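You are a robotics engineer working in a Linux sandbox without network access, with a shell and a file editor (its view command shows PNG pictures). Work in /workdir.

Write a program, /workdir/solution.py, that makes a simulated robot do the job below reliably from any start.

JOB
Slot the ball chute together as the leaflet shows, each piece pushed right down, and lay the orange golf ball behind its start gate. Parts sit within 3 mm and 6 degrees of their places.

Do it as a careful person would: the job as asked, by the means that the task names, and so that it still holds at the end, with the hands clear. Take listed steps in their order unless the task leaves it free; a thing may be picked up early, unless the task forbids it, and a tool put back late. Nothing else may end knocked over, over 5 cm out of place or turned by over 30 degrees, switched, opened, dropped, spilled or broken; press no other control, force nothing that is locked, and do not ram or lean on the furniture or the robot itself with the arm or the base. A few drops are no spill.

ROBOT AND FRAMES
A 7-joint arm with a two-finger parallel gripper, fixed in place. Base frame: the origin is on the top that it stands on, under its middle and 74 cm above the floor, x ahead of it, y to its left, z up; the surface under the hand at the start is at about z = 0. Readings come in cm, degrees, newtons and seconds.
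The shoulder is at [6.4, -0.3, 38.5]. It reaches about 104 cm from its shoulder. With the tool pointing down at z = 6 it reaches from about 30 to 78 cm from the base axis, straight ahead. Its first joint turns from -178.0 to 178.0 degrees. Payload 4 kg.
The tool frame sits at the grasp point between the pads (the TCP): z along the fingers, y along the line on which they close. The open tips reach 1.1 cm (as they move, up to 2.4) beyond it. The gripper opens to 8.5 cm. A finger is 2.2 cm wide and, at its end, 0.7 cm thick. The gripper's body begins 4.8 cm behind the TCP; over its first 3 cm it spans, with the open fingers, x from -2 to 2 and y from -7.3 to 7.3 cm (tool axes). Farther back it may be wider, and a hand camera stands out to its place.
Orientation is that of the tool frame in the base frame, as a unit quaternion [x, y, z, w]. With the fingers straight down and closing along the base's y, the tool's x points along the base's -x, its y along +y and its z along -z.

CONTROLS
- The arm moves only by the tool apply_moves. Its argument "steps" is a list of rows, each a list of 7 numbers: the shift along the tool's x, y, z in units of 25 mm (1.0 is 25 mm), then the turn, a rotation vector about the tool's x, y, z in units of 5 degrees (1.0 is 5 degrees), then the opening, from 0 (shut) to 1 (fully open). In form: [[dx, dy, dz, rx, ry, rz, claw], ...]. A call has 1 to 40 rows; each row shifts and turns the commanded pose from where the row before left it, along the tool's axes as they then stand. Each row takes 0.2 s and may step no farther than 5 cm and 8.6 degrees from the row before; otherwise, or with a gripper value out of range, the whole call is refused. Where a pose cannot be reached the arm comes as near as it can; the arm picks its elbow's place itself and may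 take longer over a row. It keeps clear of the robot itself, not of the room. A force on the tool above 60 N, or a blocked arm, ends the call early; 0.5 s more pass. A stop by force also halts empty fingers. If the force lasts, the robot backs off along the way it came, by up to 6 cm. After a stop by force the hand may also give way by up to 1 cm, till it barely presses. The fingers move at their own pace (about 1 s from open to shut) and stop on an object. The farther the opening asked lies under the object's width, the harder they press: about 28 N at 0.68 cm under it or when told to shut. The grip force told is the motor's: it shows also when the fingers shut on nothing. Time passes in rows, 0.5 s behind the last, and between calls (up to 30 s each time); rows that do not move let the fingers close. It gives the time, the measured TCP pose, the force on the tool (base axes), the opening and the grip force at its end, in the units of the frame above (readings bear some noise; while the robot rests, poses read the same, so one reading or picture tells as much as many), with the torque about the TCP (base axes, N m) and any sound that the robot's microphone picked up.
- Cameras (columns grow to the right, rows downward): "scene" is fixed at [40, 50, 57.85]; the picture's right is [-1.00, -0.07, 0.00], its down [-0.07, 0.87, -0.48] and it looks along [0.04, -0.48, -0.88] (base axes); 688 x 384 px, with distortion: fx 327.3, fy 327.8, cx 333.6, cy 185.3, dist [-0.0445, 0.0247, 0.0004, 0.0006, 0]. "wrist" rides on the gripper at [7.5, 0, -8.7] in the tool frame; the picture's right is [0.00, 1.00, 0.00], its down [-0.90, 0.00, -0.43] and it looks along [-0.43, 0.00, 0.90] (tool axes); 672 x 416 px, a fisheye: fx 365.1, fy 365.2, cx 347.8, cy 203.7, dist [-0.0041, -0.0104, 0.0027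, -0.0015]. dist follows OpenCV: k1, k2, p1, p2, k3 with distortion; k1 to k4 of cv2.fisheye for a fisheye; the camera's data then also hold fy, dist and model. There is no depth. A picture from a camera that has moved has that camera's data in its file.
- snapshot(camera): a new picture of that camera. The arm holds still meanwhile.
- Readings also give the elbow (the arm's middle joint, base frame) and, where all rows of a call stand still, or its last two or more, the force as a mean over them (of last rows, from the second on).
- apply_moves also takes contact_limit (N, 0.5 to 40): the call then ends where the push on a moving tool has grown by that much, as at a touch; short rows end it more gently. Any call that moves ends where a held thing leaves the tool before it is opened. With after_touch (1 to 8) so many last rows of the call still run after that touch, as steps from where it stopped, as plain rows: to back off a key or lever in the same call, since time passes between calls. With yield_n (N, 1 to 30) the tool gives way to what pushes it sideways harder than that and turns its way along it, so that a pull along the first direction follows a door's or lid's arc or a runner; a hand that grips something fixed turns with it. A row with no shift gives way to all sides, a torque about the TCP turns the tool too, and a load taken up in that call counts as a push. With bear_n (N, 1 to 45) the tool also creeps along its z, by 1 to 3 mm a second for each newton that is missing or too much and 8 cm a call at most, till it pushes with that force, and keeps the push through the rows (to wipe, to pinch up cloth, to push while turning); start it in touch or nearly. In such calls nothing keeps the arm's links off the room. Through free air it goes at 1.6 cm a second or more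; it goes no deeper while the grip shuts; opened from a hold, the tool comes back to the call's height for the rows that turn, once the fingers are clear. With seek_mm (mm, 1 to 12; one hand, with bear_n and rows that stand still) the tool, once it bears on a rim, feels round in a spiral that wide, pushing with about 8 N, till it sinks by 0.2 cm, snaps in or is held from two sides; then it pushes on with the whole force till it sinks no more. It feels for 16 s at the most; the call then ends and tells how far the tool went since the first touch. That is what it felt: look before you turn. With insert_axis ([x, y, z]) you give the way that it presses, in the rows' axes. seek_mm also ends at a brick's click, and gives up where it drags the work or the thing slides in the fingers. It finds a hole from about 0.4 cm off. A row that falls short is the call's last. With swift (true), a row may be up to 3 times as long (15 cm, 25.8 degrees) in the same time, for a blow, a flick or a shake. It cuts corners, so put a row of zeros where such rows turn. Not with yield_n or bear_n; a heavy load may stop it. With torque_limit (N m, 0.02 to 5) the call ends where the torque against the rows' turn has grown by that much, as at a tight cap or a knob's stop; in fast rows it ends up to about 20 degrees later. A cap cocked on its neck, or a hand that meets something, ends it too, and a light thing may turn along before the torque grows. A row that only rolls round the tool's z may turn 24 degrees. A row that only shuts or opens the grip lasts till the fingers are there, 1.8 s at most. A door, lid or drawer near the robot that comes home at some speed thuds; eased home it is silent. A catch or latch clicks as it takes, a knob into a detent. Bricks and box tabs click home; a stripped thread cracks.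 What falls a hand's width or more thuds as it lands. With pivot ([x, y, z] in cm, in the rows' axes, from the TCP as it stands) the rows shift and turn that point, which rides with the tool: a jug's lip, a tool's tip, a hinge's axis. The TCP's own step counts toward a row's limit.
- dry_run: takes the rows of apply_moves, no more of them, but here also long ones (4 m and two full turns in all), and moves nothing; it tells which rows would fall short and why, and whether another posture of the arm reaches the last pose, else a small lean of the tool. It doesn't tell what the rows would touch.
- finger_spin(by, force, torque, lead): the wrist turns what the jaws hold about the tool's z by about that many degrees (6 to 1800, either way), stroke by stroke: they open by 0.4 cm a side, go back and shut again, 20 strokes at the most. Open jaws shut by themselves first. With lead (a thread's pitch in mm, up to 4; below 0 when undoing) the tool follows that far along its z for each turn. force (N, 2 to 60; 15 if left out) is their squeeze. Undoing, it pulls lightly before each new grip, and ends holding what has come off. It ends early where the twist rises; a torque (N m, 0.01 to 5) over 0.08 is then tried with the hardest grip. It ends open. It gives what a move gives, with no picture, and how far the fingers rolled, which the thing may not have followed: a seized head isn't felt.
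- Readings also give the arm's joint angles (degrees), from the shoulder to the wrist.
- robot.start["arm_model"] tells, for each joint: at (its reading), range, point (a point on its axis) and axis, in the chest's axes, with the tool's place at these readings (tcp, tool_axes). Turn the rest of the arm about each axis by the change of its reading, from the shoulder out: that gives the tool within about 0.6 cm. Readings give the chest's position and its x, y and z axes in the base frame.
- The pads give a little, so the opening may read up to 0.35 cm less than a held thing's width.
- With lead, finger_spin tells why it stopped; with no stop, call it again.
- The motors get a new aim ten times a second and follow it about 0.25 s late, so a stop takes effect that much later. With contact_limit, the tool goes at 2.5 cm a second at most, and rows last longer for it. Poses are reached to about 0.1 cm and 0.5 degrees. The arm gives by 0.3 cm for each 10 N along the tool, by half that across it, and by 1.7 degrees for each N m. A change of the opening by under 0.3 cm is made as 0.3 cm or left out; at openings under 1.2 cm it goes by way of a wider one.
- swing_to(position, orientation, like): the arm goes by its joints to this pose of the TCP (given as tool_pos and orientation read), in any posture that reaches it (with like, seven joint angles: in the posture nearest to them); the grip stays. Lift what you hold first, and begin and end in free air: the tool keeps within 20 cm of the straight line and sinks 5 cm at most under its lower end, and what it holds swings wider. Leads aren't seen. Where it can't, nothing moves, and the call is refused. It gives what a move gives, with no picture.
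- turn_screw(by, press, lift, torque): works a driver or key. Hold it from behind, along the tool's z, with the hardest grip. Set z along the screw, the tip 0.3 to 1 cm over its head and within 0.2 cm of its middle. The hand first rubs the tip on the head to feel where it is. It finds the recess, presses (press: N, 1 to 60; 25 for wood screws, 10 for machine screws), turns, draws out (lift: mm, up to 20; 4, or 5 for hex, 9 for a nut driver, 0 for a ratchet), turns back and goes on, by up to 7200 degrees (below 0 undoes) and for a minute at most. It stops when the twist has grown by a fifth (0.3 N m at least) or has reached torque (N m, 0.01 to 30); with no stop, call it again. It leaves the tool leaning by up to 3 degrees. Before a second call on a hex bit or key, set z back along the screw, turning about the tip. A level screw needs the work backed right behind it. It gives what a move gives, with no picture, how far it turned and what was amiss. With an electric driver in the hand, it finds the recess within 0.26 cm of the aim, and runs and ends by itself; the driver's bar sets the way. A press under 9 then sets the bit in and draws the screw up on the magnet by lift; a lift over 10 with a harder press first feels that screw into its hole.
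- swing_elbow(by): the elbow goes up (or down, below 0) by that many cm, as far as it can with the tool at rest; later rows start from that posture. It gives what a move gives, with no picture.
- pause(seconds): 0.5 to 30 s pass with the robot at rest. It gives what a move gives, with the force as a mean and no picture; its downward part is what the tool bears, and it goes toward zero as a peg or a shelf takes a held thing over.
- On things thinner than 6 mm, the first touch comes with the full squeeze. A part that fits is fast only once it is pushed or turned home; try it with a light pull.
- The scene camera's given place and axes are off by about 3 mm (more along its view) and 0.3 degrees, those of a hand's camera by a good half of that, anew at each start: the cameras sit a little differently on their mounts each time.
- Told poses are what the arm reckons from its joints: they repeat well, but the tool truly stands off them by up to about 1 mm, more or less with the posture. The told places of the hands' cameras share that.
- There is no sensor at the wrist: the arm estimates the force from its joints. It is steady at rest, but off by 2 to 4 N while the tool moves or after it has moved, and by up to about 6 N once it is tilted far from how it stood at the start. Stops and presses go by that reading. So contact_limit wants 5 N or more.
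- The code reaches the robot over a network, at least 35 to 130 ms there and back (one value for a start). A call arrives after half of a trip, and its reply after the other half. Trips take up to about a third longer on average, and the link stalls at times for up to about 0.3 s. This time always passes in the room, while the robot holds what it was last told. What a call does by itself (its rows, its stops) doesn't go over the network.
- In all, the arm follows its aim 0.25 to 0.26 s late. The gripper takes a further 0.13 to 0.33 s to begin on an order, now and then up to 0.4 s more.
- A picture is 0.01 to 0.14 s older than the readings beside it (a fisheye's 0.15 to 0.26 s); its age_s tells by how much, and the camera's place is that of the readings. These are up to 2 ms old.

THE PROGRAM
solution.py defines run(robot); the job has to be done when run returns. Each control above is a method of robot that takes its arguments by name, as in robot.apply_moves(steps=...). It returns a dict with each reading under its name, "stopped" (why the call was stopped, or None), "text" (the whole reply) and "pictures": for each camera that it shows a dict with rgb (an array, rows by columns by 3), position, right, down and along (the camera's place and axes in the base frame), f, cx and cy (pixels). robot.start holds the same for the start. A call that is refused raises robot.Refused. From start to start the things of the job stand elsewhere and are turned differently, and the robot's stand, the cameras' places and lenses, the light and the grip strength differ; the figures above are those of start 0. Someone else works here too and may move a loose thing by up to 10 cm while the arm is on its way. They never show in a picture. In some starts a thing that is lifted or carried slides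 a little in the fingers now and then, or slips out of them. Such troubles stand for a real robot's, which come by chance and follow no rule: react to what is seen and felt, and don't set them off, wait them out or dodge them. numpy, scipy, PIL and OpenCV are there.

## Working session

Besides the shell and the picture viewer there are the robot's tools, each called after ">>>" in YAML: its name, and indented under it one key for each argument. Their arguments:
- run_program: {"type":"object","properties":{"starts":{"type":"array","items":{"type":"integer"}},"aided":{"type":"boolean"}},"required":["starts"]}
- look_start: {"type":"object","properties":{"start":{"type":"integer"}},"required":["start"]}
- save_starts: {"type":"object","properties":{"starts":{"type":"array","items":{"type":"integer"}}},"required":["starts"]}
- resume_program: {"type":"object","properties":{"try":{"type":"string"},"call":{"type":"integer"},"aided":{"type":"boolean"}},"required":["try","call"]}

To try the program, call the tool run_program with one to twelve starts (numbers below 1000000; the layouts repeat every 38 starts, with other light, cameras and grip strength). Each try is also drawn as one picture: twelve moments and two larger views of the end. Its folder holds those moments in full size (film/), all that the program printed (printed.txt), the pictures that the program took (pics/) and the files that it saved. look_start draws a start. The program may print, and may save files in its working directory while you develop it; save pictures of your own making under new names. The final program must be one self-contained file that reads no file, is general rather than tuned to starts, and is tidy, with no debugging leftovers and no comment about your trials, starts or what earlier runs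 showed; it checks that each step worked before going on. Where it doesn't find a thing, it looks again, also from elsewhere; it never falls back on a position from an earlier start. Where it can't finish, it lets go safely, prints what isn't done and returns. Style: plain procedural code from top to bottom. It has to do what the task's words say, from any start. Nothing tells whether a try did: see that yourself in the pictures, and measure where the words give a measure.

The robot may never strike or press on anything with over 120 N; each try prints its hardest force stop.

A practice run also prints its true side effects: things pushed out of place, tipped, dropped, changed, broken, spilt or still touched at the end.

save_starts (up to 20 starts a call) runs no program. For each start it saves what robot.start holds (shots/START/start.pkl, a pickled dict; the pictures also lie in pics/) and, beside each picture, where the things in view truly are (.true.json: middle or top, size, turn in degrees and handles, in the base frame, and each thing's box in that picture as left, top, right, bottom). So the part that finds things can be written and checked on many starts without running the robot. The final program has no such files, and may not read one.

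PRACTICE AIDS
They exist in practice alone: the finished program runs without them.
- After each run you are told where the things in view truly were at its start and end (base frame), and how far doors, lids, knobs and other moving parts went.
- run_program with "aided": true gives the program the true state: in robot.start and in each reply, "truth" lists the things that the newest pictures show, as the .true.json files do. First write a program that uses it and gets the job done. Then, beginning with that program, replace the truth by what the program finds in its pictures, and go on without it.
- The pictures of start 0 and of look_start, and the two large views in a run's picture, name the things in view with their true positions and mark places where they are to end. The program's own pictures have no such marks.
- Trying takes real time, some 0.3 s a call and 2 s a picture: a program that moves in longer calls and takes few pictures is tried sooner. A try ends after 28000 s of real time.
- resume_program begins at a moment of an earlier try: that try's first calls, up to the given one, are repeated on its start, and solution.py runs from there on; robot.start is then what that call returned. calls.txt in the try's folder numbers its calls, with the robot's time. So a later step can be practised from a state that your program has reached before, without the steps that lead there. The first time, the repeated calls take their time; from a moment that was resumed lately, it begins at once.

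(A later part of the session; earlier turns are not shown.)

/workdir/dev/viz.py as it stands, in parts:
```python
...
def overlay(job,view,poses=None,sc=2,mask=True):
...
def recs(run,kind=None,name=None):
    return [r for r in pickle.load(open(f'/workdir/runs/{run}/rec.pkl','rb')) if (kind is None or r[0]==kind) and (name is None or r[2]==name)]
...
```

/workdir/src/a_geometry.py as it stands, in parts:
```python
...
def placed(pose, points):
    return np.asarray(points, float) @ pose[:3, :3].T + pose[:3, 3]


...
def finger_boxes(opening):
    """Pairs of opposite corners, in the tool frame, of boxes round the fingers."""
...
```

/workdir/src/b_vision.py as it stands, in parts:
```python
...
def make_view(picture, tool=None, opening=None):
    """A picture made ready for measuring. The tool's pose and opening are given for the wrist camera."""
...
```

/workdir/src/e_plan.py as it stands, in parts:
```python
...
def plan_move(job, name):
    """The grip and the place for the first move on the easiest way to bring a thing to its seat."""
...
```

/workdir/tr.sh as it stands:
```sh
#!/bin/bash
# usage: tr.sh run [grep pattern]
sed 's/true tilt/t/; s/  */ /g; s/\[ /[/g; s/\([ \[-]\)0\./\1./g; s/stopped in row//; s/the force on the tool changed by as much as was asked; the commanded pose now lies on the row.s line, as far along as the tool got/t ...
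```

>>> run_program:
  starts: [47,60,62,64,76,77,78,79,80,81]
  aided: true

```text
start 47: the program ran to its end; ended at 894 s after 759 calls; force stops 0; side effects: none; picture: runs/022_start47/film.png
truly, at the start (base frame, cm): tall brace middle [40.0, 42.0, 6.8], turned -180.0 degrees; short brace middle [40.0, 48.0, 3.2], turned -180.0 degrees; chute bed middle [31.0, 72.5, 2.3], turned 0.0 degrees; chute side middle [31.0, 27.5, 6.3], turned 0.0 degrees; chute side middle [31.0, 32.5, 6.3], turned 0.0 degrees; start gate middle [40.0, 54.0, 3.9], turned -180.0 degrees; orange golf ball middle [40.0, 60.0, 4.0], turned 90.0 degrees; green long-sleeved shirt middle [31.9, 9.9, 2.6], its own corners (two of the hem, then the upper outer ends) [[36.5, 10.5, 0.3], [37.0, 6.1, 0.1], [29.4, 3.8, 1.6], [24.0, 13.5, 0.4]], the middle of its top edge [28.6, 0.1, 0.2], 17% lying open; chute work board middle [31.0, 51.0, 1.3], turned 90.0 degrees
truly, at the end (base frame, cm): tall brace middle [25.5, 42.7, 7.1], turned 180.0 degrees; short brace middle [25.5, 54.1, 3.4], turned 180.0 degrees; chute bed middle [25.6, 51.7, 6.8], turned 90.0 degrees; chute side middle [28.4, 51.4, 7.7], turned 90.0 degrees; chute side middle [22.7, 51.4, 7.7], turned 90.0 degrees; start gate middle [25.6, 50.3, 9.5], turned 0.0 degrees; orange golf ball middle [40.0, 60.0, 4.0], turned 90.0 degrees; chute base middle [25.5, 51.1, 1.5], turned 90.0 degrees; chute work board middle [31.0, 51.0, 1.3], turned 90.0 degrees; ball chute leaflet middle [3.1, 48.5, 13.3], turned 87.0 degrees
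gate: it slipped out of the fingers
gate: the arm can't get there
gate: the arm can't get there
gate: the arm can't get there
gate: the arm can't get there
gate: the arm can't get there
gate: the arm can't get there
gate: the arm can't get there to look
Stopped: no way was found to seat the gate. Not in place: gate, ball.

start 60: the program ran to its end; ended at 723 s after 577 calls; force stops 0; side effects: none; picture: runs/022_start60/film.png
truly, at the start (base frame, cm): tall brace middle [40.0, 37.0, 6.8], turned -180.0 degrees; short brace middle [40.0, 43.0, 3.2], turned -180.0 degrees; chute bed middle [31.0, 67.5, 2.3], turned 0.0 degrees; chute side middle [31.0, 22.5, 6.3], turned 0.0 degrees; chute side middle [31.0, 27.5, 6.3], turned 0.0 degrees; start gate middle [40.0, 49.0, 3.9], turned -180.0 degrees; orange golf ball middle [40.0, 55.0, 4.0], turned 90.0 degrees; ball chute leaflet middle [4.2, 50.4, 13.3], turned 91.0 degrees; chute base middle [25.5, 46.0, 1.5], turned 90.0 degrees
truly, at the end (base frame, cm): tall brace middle [25.5, 37.5, 7.1], turned -180.0 degrees; short brace middle [25.5, 49.0, 3.4], turned -180.0 degrees; chute bed middle [25.4, 46.5, 6.8], turned 91.0 degrees; chute side middle [31.3, 42.2, 2.8], turned 111.0 degrees; chute side middle [22.6, 46.2, 7.7], turned 90.0 degrees; start gate middle [40.0, 49.0, 3.9], turned -180.0 degrees; orange golf ball middle [40.0, 55.0, 4.0], turned 90.0 degrees; chute work board middle [31.0, 46.0, 1.3], turned 90.0 degrees; chute base middle [25.5, 46.0, 1.5], turned 90.0 degrees; ball chute leaflet middle [4.2, 50.4, 13.3], turned 91.0 degrees; green long-sleeved shirt middle [31.9, 4.9, 2.6], its own corners (two of the hem, then the upper outer ends) [[36.5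, 5.5, 0.3], [37.0, 1.1, 0.1], [29.4, -1.2, 1.6], [24.0, 8.5, 0.4]], the middle of its top edge [28.6, -4.9, 0.2], 17% lying open
second side: it slipped out of the fingers
second side: the fingers did not close on it
second side: the fingers did not close on it
second side: the fingers did not close on it
second side: the fingers did not close on it
second side: the fingers did not close on it
second side: the fingers did not close on it
second side: the fingers did not close on it
Stopped: the hand can't get hold of the second side where it lies. Not in place: second side, gate, ball.

start 62: the program ran to its end; ended at 583 s after 494 calls; force stops 0; side effects: none; picture: runs/022_start62/film.png
truly, at the start (base frame, cm): tall brace middle [54.4, 12.0, 6.8], turned 135.0 degrees; short brace middle [58.7, 16.3, 3.2], turned 135.0 degrees; chute bed middle [69.7, 40.0, 2.3], turned -45.0 degrees; chute side middle [37.8, 8.1, 6.3], turned -45.0 degrees; chute side middle [41.4, 11.7, 6.3], turned -45.0 degrees; start gate middle [62.9, 20.5, 3.9], turned 135.0 degrees; orange golf ball middle [67.2, 24.7, 4.0], turned 45.0 degrees; chute base middle [50.6, 28.6, 1.5], turned 45.0 degrees; ball chute leaflet middle [32.1, 43.0, 13.3], turned 52.0 degrees; chute work board middle [54.4, 24.7, 1.3], turned 45.0 degrees
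truly, at the end (base frame, cm): tall brace middle [44.5, 22.6, 7.0], turned 135.0 degrees; short brace middle [52.7, 30.7, 3.4], turned 135.0 degrees; chute bed middle [50.9, 28.9, 6.8], turned 45.0 degrees; chute side middle [52.8, 26.8, 7.7], turned 45.0 degrees; chute side middle [48.8, 30.8, 7.7], turned 45.0 degrees; start gate middle [50.1, 28.1, 9.6], turned 135.0 degrees; orange golf ball middle [48.4, 26.5, 10.6], turned 95.0 degrees; chute work board middle [54.5, 24.8, 1.3], turned 45.0 degrees; chute base middle [50.6, 28.7, 1.5], turned 45.0 degrees; ball chute leaflet middle [32.1, 43.0, 13.3], turned 52.0 degrees; green long-sleeved shirt middle [26.0, -5.0, 2.6], its own corners (two of the hem, then the upper outer ends) [[29.7, -7.8, 0.3], [26.9, -11.2, 0.1], [19.9, -7.5, 1.6], [23.0, 3.2, 0.4]], the middle of its top edge [16.7, -9.5, 0.2], 17% lying open
short brace: it slipped out of the fingers
The chute is slotted together and the ball lies behind its gate.

start 64: the program ran to its end; ended at 900 s after 716 calls; force stops 0; side effects: none; picture: runs/022_start64/film.png
truly, at the start (base frame, cm): tall brace middle [61.5, 12.0, 6.8], turned 135.0 degrees; short brace middle [65.8, 16.2, 3.2], turned 135.0 degrees; chute bed middle [76.7, 39.9, 2.3], turned -45.0 degrees; chute side middle [44.9, 8.1, 6.3], turned -45.0 degrees; chute side middle [48.4, 11.7, 6.3], turned -45.0 degrees; start gate middle [70.0, 20.5, 3.9], turned 135.0 degrees; orange golf ball middle [74.3, 24.7, 4.0], turned 45.0 degrees; chute work board middle [61.5, 24.7, 1.3], turned 45.0 degrees; chute base middle [57.6, 28.6, 1.5], turned 45.0 degrees; ball chute leaflet middle [43.4, 47.7, 13.3], turned 43.0 degrees; green long-sleeved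 shirt middle [33.1, -5.0, 2.6], its own corners (two of the hem, then the upper outer ends) [[36.8, -7.8, 0.3], [34.0, -11.3, 0.1], [27.0, -7.5, 1.6], [30.1, 3.2, 0.4]], the middle of its top edge [23.8, -9.5, 0.2], 17% lying open
truly, at the end (base frame, cm): tall brace middle [51.7, 22.6, 7.1], turned 135.0 degrees; short brace middle [59.7, 30.7, 3.4], turned 135.0 degrees; chute bed middle [58.0, 29.0, 6.8], turned 45.0 degrees; chute side middle [46.7, 10.0, 2.9], turned -45.0 degrees; chute side middle [55.8, 30.8, 7.7], turned 45.0 degrees; start gate middle [70.2, 20.6, 3.9], turned 135.0 degrees; orange golf ball middle [74.3, 24.7, 4.0], turned 45.0 degrees; green long-sleeved shirt middle [33.1, -5.0, 2.6], its own corners (two of the hem, then the upper outer ends) [[36.8, -7.8, 0.3], [34.0, -11.3, 0.1], [27.0, -7.5, 1.6], [30.1, 3.2, 0.4]], the middle of its top edge [23.8, -9.5, 0.2], 17% lying open; chute work board middle [61.5, 24.7, 1.3], turned 45.0 degrees; chute base middle [57.6, 28.6, 1.5], turned 45.0 degrees
second side: it slipped out of the fingers
second side: the fingers did not close on it
second side: the fingers did not close on it
second side: the fingers did not close on it
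second side: the fingers did not close on it
second side: the fingers did not close on it
second side: the fingers did not close on it
second side: the fingers did not close on it
second side: the fingers did not close on it
second side: the fingers did not close on it
second side: the fingers did not close on it
Stopped: no way was found to seat the second side. Not in place: second side, gate, ball.

start 76: the program ran to its end; ended at 515 s after 440 calls; force stops 0; side effects: none; picture: runs/022_start76/film.png
truly, at the start (base frame, cm): tall brace middle [54.4, 4.9, 6.8], turned 135.0 degrees; short brace middle [58.7, 9.2, 3.2], turned 135.0 degrees; chute bed middle [69.7, 32.9, 2.3], turned -45.0 degrees; chute side middle [37.8, 1.1, 6.3], turned -45.0 degrees; chute side middle [41.4, 4.6, 6.3], turned -45.0 degrees; start gate middle [62.9, 13.4, 3.9], turned 135.0 degrees; orange golf ball middle [67.2, 17.7, 4.0], turned 45.0 degrees; chute work board middle [54.5, 17.7, 1.3], turned 45.0 degrees; chute base middle [50.6, 21.6, 1.5], turned 45.0 degrees; ball chute leaflet middle [33.3, 39.0, 13.3], turned 46.0 degrees; green long-sleeved shirt middle [26.0, -12.0, 2.6], its own corners (two of the hem, then the upper outer ends) [[29.7, -14.9, 0.3], [26.9, -18.3, 0.1], [19.9, -14.6, 1.6], [23.0, -3.9, 0.4]], the middle of its top edge [16.7, -16.6, 0.2], 17% lying open
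truly, at the end (base frame, cm): tall brace middle [44.6, 15.5, 7.0], turned 135.0 degrees; short brace middle [52.7, 23.7, 3.3], turned 135.0 degrees; chute bed middle [50.9, 21.8, 6.8], turned 45.0 degrees; chute side middle [52.8, 19.7, 7.7], turned 45.0 degrees; chute side middle [48.8, 23.7, 7.7], turned 45.0 degrees; start gate middle [50.1, 21.1, 9.6], turned 135.0 degrees; orange golf ball middle [48.5, 19.4, 10.6], turned 96.0 degrees; chute work board middle [54.5, 17.7, 1.3], turned 45.0 degrees; chute base middle [50.6, 21.5, 1.5], turned 45.0 degrees; ball chute leaflet middle [33.3, 39.0, 13.3], turned 46.0 degrees; green long-sleeved shirt middle [26.0, -12.0, 2.6], its own corners (two of the hem, then the upper outer ends) [[29.7, -14.9, 0.3], [26.9, -18.3, 0.1], [19.9, -14.6, 1.6], [23.0, -3.9, 0.4]], the middle of its top edge [16.7, -16.6, 0.2], 17% lying open
The chute is slotted together and the ball lies behind its gate.

start 77: the program ran to its end; ended at 510 s after 445 calls; force stops 0; side effects: none; picture: runs/022_start77/film.png
truly, at the start (base frame, cm): tall brace middle [40.0, 42.0, 6.8], turned -180.0 degrees; short brace middle [40.0, 48.0, 3.2], turned -180.0 degrees; chute bed middle [31.0, 72.5, 2.3], turned 0.0 degrees; chute side middle [31.0, 27.5, 6.3], turned 0.0 degrees; chute side middle [31.0, 32.5, 6.3], turned 0.0 degrees; start gate middle [40.0, 54.0, 3.9], turned -180.0 degrees; orange golf ball middle [40.0, 60.0, 4.0], turned 90.0 degrees; ball chute leaflet middle [1.9, 53.1, 13.3], turned 92.0 degrees; chute base middle [25.5, 51.0, 1.5], turned 90.0 degrees; chute work board middle [31.0, 51.0, 1.3], turned 90.0 degrees
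truly, at the end (base frame, cm): tall brace middle [25.5, 42.5, 7.0], turned -180.0 degrees; short brace middle [25.4, 54.0, 3.3], turned -180.0 degrees; chute bed middle [25.5, 51.5, 6.8], turned 90.0 degrees; chute side middle [28.3, 51.3, 7.7], turned 90.0 degrees; chute side middle [22.6, 51.3, 7.7], turned 90.0 degrees; start gate middle [25.5, 50.3, 9.5], turned -180.0 degrees; orange golf ball middle [25.4, 48.0, 10.6], turned -148.0 degrees; chute work board middle [31.0, 51.0, 1.3], turned 90.0 degrees; chute base middle [25.4, 51.0, 1.5], turned 90.0 degrees; ball chute leaflet middle [1.9, 53.1, 13.3], turned 92.0 degrees; green long-sleeved shirt middle [31.9, 9.9, 2.6], its own corners (two of the hem, then the upper outer ends) [[36.5, 10.5, 0.3], [37.0, 6.1, 0.1], [29.4, 3.8, 1.6], [24.0, 13.5, 0.4]], the middle of its top edge [28.6, 0.1, 0.2], 17% lying open
ball: it slipped out of the fingers
The chute is slotted together and the ball lies behind its gate.

start 78: the program ran to its end; ended at 672 s after 573 calls; force stops 0; side effects: none; picture: runs/022_start78/film.png
truly, at the start (base frame, cm): tall brace middle [40.0, 37.0, 6.8], turned -180.0 degrees; short brace middle [40.0, 43.0, 3.2], turned -180.0 degrees; chute bed middle [31.0, 67.5, 2.3], turned 0.0 degrees; chute side middle [31.0, 22.5, 6.3], turned 0.0 degrees; chute side middle [31.0, 27.5, 6.3], turned 0.0 degrees; start gate middle [40.0, 49.0, 3.9], turned -180.0 degrees; orange golf ball middle [40.0, 55.0, 4.0], turned 90.0 degrees; green long-sleeved shirt middle [31.9, 4.9, 2.6], its own corners (two of the hem, then the upper outer ends) [[36.5, 5.5, 0.3], [37.0, 1.1, 0.1], [29.4, -1.2, 1.6], [24.0, 8.5, 0.4]], the middle of its top edge [28.6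, -4.9, 0.2], 17% lying open
truly, at the end (base frame, cm): tall brace middle [25.5, 37.5, 7.0], turned -180.0 degrees; short brace middle [25.5, 49.0, 3.3], turned -180.0 degrees; chute bed middle [25.5, 46.4, 6.8], turned 90.0 degrees; chute side middle [28.3, 46.3, 7.7], turned 90.0 degrees; chute side middle [22.6, 46.2, 7.7], turned 90.0 degrees; start gate middle [25.5, 45.3, 9.5], turned -180.0 degrees; orange golf ball middle [25.5, 43.0, 10.6], turned 141.0 degrees; chute work board middle [31.0, 46.0, 1.3], turned 90.0 degrees; chute base middle [25.5, 46.0, 1.5], turned 90.0 degrees; ball chute leaflet middle [1.5, 49.2, 13.3], turned 85.0 degrees; green long-sleeved shirt middle [31.9, 4.9, 2.6], its own corners (two of the hem, then the upper outer ends) [[36.5, 5.5, 0.3], [37.0, 1.1, 0.1], [29.4, -1.2, 1.6], [24.0, 8.5, 0.4]], the middle of its top edge [28.6, -4.9, 0.2], 17% lying open
second side: it slipped out of the fingers
second side: the arm can't get there
The chute is slotted together and the ball lies behind its gate.

start 79: the program ran to its end; ended at 526 s after 466 calls; force stops 0; side effects: none; picture: runs/022_start79/film.png
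truly, at the start (base frame, cm): tall brace middle [35.0, 37.0, 6.8], turned -180.0 degrees; short brace middle [35.0, 43.0, 3.2], turned 180.0 degrees; chute bed middle [26.0, 67.5, 2.3], turned 0.0 degrees; chute side middle [26.0, 22.5, 6.3], turned 0.0 degrees; chute side middle [26.0, 27.5, 6.3], turned 0.0 degrees; start gate middle [35.0, 49.0, 3.9], turned 180.0 degrees; orange golf ball middle [35.0, 55.0, 4.0], turned 90.0 degrees; ball chute leaflet middle [-3.6, 47.0, 13.3], turned 80.0 degrees; chute base middle [20.5, 46.0, 1.5], turned 90.0 degrees; chute work board middle [26.0, 46.0, 1.3], turned 90.0 degrees
truly, at the end (base frame, cm): tall brace middle [20.6, 37.5, 7.0], turned -180.0 degrees; short brace middle [20.6, 49.0, 3.4], turned -180.0 degrees; chute bed middle [20.7, 46.4, 6.8], turned 90.0 degrees; chute side middle [23.4, 46.3, 7.7], turned 90.0 degrees; chute side middle [17.7, 46.3, 7.7], turned 90.0 degrees; start gate middle [20.6, 45.3, 9.5], turned -180.0 degrees; orange golf ball middle [20.5, 43.0, 10.6], turned 141.0 degrees; chute work board middle [26.0, 46.0, 1.3], turned 90.0 degrees; chute base middle [20.5, 46.0, 1.5], turned 90.0 degrees; ball chute leaflet middle [-3.6, 47.0, 13.3], turned 80.0 degrees; green long-sleeved shirt middle [26.9, 4.9, 2.6], its own corners (two of the hem, then the upper outer ends) [[31.5, 5.5, 0.3], [32.0, 1.1, 0.1], [24.4, -1.2, 1.6], [19.0, 8.5, 0.4]], the middle of its top edge [23.6, -4.9, 0.2], 17% lying open
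short brace: it slipped out of the fingers
The chute is slotted together and the ball lies behind its gate.

start 80: the program ran to its end; ended at 811 s after 667 calls; force stops 0; side effects: none; picture: runs/022_start80/film.png
truly, at the start (base frame, cm): tall brace middle [54.4, 4.9, 6.8], turned 135.0 degrees; short brace middle [58.7, 9.2, 3.2], turned 135.0 degrees; chute bed middle [69.7, 32.9, 2.3], turned -45.0 degrees; chute side middle [37.8, 1.1, 6.3], turned -45.0 degrees; chute side middle [41.4, 4.6, 6.3], turned -45.0 degrees; start gate middle [62.9, 13.4, 3.9], turned 135.0 degrees; orange golf ball middle [67.2, 17.7, 4.0], turned 45.0 degrees; chute base middle [50.6, 21.6, 1.5], turned 45.0 degrees; chute work board middle [54.5, 17.7, 1.3], turned 45.0 degrees; ball chute leaflet middle [30.7, 36.4, 13.3], turned 53.0 degrees
truly, at the end (base frame, cm): tall brace middle [44.6, 15.5, 7.0], turned -45.0 degrees; short brace middle [52.7, 23.7, 3.3], turned 135.0 degrees; chute bed middle [50.9, 21.9, 6.8], turned 45.0 degrees; chute side middle [52.8, 19.7, 7.7], turned 45.0 degrees; chute side middle [48.9, 23.7, 7.7], turned 45.0 degrees; start gate middle [50.2, 21.0, 9.6], turned 135.0 degrees; orange golf ball middle [48.5, 19.4, 10.6], turned 95.0 degrees; chute work board middle [54.5, 17.7, 1.3], turned 45.0 degrees; chute base middle [50.6, 21.6, 1.5], turned 45.0 degrees; ball chute leaflet middle [30.7, 36.4, 13.3], turned 53.0 degrees; green long-sleeved shirt middle [26.0, -12.0, 2.6], its own corners (two of the hem, then the upper outer ends) [[29.7, -14.9, 0.3], [26.9, -18.3, 0.1], [19.9, -14.6, 1.6], [23.0, -3.9, 0.4]], the middle of its top edge [16.7, -16.6, 0.2], 17% lying open
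tall brace: it would not go down into its place
The chute is slotted together and the ball lies behind its gate.

start 81: the program ran to its end; ended at 514 s after 417 calls; force stops 0; side effects: none; picture: runs/022_start81/film.png
truly, at the start (base frame, cm): tall brace middle [61.5, 12.0, 6.8], turned 135.0 degrees; short brace middle [65.8, 16.3, 3.2], turned 135.0 degrees; chute bed middle [76.7, 40.0, 2.3], turned -45.0 degrees; chute side middle [44.9, 8.1, 6.3], turned -45.0 degrees; chute side middle [48.4, 11.7, 6.3], turned -45.0 degrees; start gate middle [70.0, 20.5, 3.9], turned 135.0 degrees; orange golf ball middle [74.2, 24.7, 4.0], turned 45.0 degrees; green long-sleeved shirt middle [33.1, -5.0, 2.6], its own corners (two of the hem, then the upper outer ends) [[36.8, -7.8, 0.3], [34.0, -11.2, 0.1], [27.0, -7.5, 1.6], [30.1, 3.2, 0.4]], the middle of its top edge [23.8, -9.5, 0.2], 17% lying open; chute work board middle [61.5, 24.7, 1.3], turned 45.0 degrees; chute base middle [57.6, 28.6, 1.5], turned 45.0 degrees; ball chute leaflet middle [45.1, 46.9, 13.3], turned 43.0 degrees
truly, at the end (base frame, cm): tall brace middle [51.6, 22.6, 7.0], turned 135.0 degrees; short brace middle [59.7, 30.7, 3.4], turned 135.0 degrees; chute bed middle [57.9, 29.0, 6.8], turned 45.0 degrees; chute side middle [59.8, 26.8, 7.7], turned 45.0 degrees; chute side middle [55.8, 30.8, 7.7], turned 45.0 degrees; start gate middle [57.1, 28.1, 9.5], turned 135.0 degrees; orange golf ball middle [55.4, 26.6, 10.6], turned 180.0 degrees; chute work board middle [61.5, 24.7, 1.3], turned 45.0 degrees; chute base middle [57.6, 28.6, 1.5], turned 45.0 degrees; ball chute leaflet middle [45.1, 46.9, 13.3], turned 43.0 degrees; green long-sleeved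 shirt middle [33.1, -5.0, 2.6], its own corners (two of the hem, then the upper outer ends) [[36.8, -7.8, 0.3], [34.0, -11.2, 0.1], [27.0, -7.5, 1.6], [30.1, 3.2, 0.4]], the middle of its top edge [23.8, -9.5, 0.2], 17% lying open
The chute is slotted together and the ball lies behind its gate.
```

```bash
cd /workdir && t(){ ./tr.sh $1 '.' 210 | grep -v settle | sed -n '/DROP/,$p' | grep -E "${3:-.}" | head -$2 | cut -d' ' -f1,3-; echo; }; t 022_start47 16 'DROP|inspect|find|PLAN|DRY|STOP|SWING'; t 022_start60 14 'DROP|inspect|find|PLAN|fingers|STOP'; t 022_start64 8 'fingers|PLAN'; t 022_start80 14 'DROP|SLID|BLOCK|opening|inspect'
```

```text
324 DROP gate 9 of 9
343 inspect gate False .43 moved [.15 .02 .31 .53 .62 -1.17] ERR [-2.63 -.14 7.65] t 110 yaw 179.0
355 find_piece gate .94 [.96 5.43 8.96 -118.52 -115.21 19.23] ERR [.14 -.09 -.18] t 110 yaw 179.0 4s
377 SWING [26.6, 14.4, -33.0, 114.1, -16.5, 29.4, 45.8] [26.6, 14.5, -33.0, 114.1, -16.5, 29.3, 45.9]
381 inspect gate True .91 moved [.03 -.04 -.03 .41 -.46 .23] ERR [.10 -.07 -.15] t 110 yaw 179.0
381 PLAN gate span [.00 3.62 -1.95 .00 .00 180.00] flat [-2.95 -11.05 2.50 68.88 -166.30 -.00] wrist [69.28 86.15 -76.36] [56.75 39.85 81.42] 12s
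431 inspect gate True 1.0 moved [.08 -.03 .15 -.60 .16 .25] ERR [.16 -.07 -.08] t 90 yaw -45.0
431 PLAN gate span [2.09 3.62 -2.09 -68.88 .00 166.30] slot [-23.50 -5.10 5.60 127.28 .00 127.28] wrist [59.31 61.99 140.39] [34.96 45.51 4.90] 10s
488 inspect gate True .91 moved [-.04 .04 .07 -.52 -.68 -.14] ERR [.09 -.09 -.18] t 90 yaw 17.0
488 PLAN gate pinch [.70 4.81 -.00 -29.58 -110.40 110.40] seat [-.78 .00 4.20 69.28 69.28 69.28] wrist [69.74 110.74 -20.95] [50.46 41.98 -125.07] 0s
489 DRY row 11, 12, 13 (row 11: joint 6 at its end (1 is at the shoulder); short by .3 cm and 3.0 degrees; no clear posture reaches the last pose from here; it does with the tool turned by [5.0, -11.0, -9.0
490 DRY row 8, 9, 10, 11, 12, 13, 14 (row 8: joint 6, 7 at its end (1 is at the shoulder); short by .1 cm and 18.0 degrees; no clear posture reaches the last pose from here; it does with the tool turned by 
516 inspect gate True .9 moved [-.01 .01 .01 -.10 -.05 .01] ERR [.10 -.10 -.19] t 90 yaw 17.0
516 PLAN gate pinch [.70 4.81 -.00 87.75 -23.51 -23.51] seat [-.78 .00 4.20 69.28 -69.28 -69.28] wrist [69.74 110.72 158.96] [61.83 71.46 -41.91] 0s
517 DRY row 11, 12, 13 (row 11: joint 6 at its end (1 is at the shoulder); short by .3 cm and 7.0 degrees; no clear posture reaches the last pose from here; it does with the tool turned by [5.0, -11.0, -9.0
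518 DRY row 12, 13, 14 (row 12: joint 6, 7 at its end (1 is at the shoulder); short by .3 cm and 21.0 degrees; no clear posture reaches the last pose from here; it does with the tool turned by [5.0, -11.0, 

282 DROP second side 14 of 18
286 LETGO RuntimeError: it slipped out of the fingers
301 inspect second side False .49 moved [2.40 -12.15 1.25 8.01 18.53 -3.43] SEAT [-2.01 -2.22 .65] [7.45 .53 -.46] ERR [2.01 .72 5.44] t 88 yaw 110.0
313 find_piece second side .97 [-2.17 -5.43 2.52 2.67 .08 20.00] ERR [.01 -.01 -.12] t 88 yaw 110.0 5s
337 inspect second side True .96 moved [-.03 -.00 .00 .08 .05 .03] ERR [-.01 -.02 -.11] t 88 yaw 110.0
337 PLAN second side span [9.31 1.58 2.27 -174.91 15.30 30.84] flat [-26.30 .25 2.90 -.00 -.00 -90.00] wrist [67.92 78.56 29.60] [48.90 44.39 -20.55] 3s
345 LETGO RuntimeError: the fingers did not close on it
372 inspect second side True .96 moved [-.02 .00 -.00 -.07 -.02 .04] ERR [.06 -.03 -.12] t 88 yaw 110.0
372 PLAN second side span [9.31 1.58 2.27 -174.91 15.30 30.84] flat [-26.30 .25 2.90 -.00 -.00 -90.00] wrist [67.86 78.37 29.57] [48.90 44.39 -20.55] 3s
379 LETGO RuntimeError: the fingers did not close on it
406 inspect second side True .96 moved [-.00 -.01 -.01 .02 .03 -.05] ERR [.07 -.04 -.13] t 88 yaw 110.0
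406 PLAN second side span [9.31 1.58 2.27 -13.95 -159.45 -2.46] flat [-26.30 .25 2.90 -.00 -.00 -90.00] wrist [67.89 78.48 -150.45] [48.90 44.39 159.45] 4s
416 LETGO RuntimeError: the fingers did not close on it
443 inspect second side True .96 moved [.00 .01 .00 .06 -.01 .07] ERR [.06 -.03 -.12] t 88 yaw 110.0

279 LETGO RuntimeError: it slipped out of the fingers
332 PLAN second side span [.85 3.09 1.82 174.91 -15.30 30.84] flat [-26.30 .25 2.90 -.00 -.00 -90.00] wrist [67.57 82.41 -19.42] [37.61 20.30 -156.28] 3s
339 fingers 5.91 6.43 10.7 [.5, -.3, 1.3] [24.5, 69.0, 1.2, 46.9, .4, 82.6, -18.8]
386 PLAN second side span [3.27 2.66 1.80 -11.77 -134.58 -4.88] slot [-18.50 -.36 12.00 127.28 .00 127.28] wrist [56.20 69.45 158.67] [65.30 98.05 9.82] 3s
396 LETGO RuntimeError: the fingers did not close on it
423 PLAN second side span [7.49 1.91 2.02 -11.77 -134.58 -4.88] slot [-18.50 -.36 12.00 127.28 .00 127.28] wrist [59.33 75.30 156.89] [65.30 101.72 10.55] 3s
434 LETGO RuntimeError: the fingers did not close on it
461 PLAN second side span [10.61 1.35 2.14 -11.77 -134.58 -4.88] slot [-18.50 -.36 12.00 127.28 .00 127.28] wrist [61.72 79.97 155.92] [65.43 104.69 11.19] 3s

 65 DROP tall brace 1 of 7
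 69 opening .64 .1
 71 SLID tall brace .92 [.02 -.00 4.59 -.00 -.56 -.00] .64 ERR [-.03 .12 -.09] t 0 yaw 135.0
 75 BLOCKED tall brace [.00 -.00 .00] miss [-.08 -12.13 .61] [.1, 1.3, 2.6]
 78 SLID tall brace .77 [-.14 -.00 .01 -.00 12.54 -.00] .64 ERR [.23 .17 -.11] t 14 yaw 135.0
 88 BLOCKED tall brace [.00 -.00 .00] miss [-.00 -.01 1.07] [-.5, 1.4, -1.2]
 101 BLOCKED tall brace [.06 -.16 .00] miss [-.06 -.19 1.07] [.7, .1, -.1]
 117 BLOCKED tall brace [-.06 .16 .00] miss [.10 .19 1.07] [.2, .8, .5]
101 BLOCKED tall brace [-.16 .06 -.00] miss [-.05 .18 1.05] [.5, .5, -.3]
116 BLOCKED tall brace [.16 -.06 .00] miss [-.03 -.13 1.05] [-.2, 1.1, .5]
129 BLOCKED tall brace [-.10 -.10 .00] miss [-.07 .01 1.03] [.5, .1, .7]
144 BLOCKED tall brace [.10 .10 .00] miss [.15 -.05 1.01] [.8, -.3, 1.0]
159 BLOCKED tall brace [.00 -.00 .00] miss [.04 .11 .96] [.3, .1, .0]
169 BLOCKED tall brace [.00 -.00 .00] miss [.51 -.19 1.06] [.0, 2.4, 23.9]
```

```bash
cd /workdir && python - <<'EOF'
from dev.viz import *
ims=[]
for run,call in (('022_start60',337),('022_start64',386)):
    r=[x for x in recs(run,'inspect') if x[1]==call][0]; j=[x for x in recs(run,'plan') if x[1]==call][0][3]
    g,pl=plan_move(j,r[2]); tool=j['poses'][r[2]]@g['tool']
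    print(g['width'],g['open'],six(g['tool']))
    for o in (g['open'],g['width']):
        b=finger_boxes(o)[[0,4]]
        for bb in b:
            c=np.array([(x,bb[0,1],bb[1,2]) for x in (-1.1,1.1)]); print(round(o,2),placed(g['tool'],c).ravel())
    v=make_view(*r[4][0]); im=overlay(j,v,{r[2]:j['poses'][r[2]]},1.3,False); ims.append(im)
cv2.imwrite('/tmp/m.png',np.hstack(ims)[...,::-1])
EOF
./tr.sh 022_start60 '.' 200 | awk '$1>=337 && $1<=346'
```

```text
3.8393203883495146 5.039320388349514 [   9.31    1.58    2.27 -174.91   15.30   30.84]
5.04 [ 7.15 -0.60  0.68  9.19 -0.96 -0.07]
5.04 [ 8.03  4.36  0.68 10.07  4.00 -0.07]
3.84 [ 7.19  0.00  0.50  9.23 -0.36 -0.25]
3.84 [ 7.86  3.78  0.50  9.90  3.42 -0.25]
6.313106796116505 7.513106796116505 [   3.27    2.66    1.80  -11.77 -134.58   -4.88]
7.51 [3.69 6.40 0.01 2.16 6.67 1.56]
7.51 [ 2.39 -1.00  0.01  0.86 -0.73  1.56]
6.31 [ 3.33  5.86 -0.25  1.80  6.13  1.31]
6.31 [ 2.24 -0.36 -0.25  0.71 -0.09  1.31]
337 403 inspect second side True .96 moved [-.03 -.00 .00 .08 .05 .03] ERR [-.01 -.02 -.11] t 88 yaw 110.0
337 403 PLAN second side span [9.31 1.58 2.27 -174.91 15.30 30.84] flat [-26.30 .25 2.90 -.00 -.00 -90.00] wrist [67.92 78.56 29.60] [48.90 44.39 -20.55] 3s
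344 416 settle 4 10,-4,2 -9,2,-5 10,-6,-1 1,5,-3 3,3,-1 rot [-.01 .14 .00]
345 418 LETGO RuntimeError: the fingers did not close on it
```

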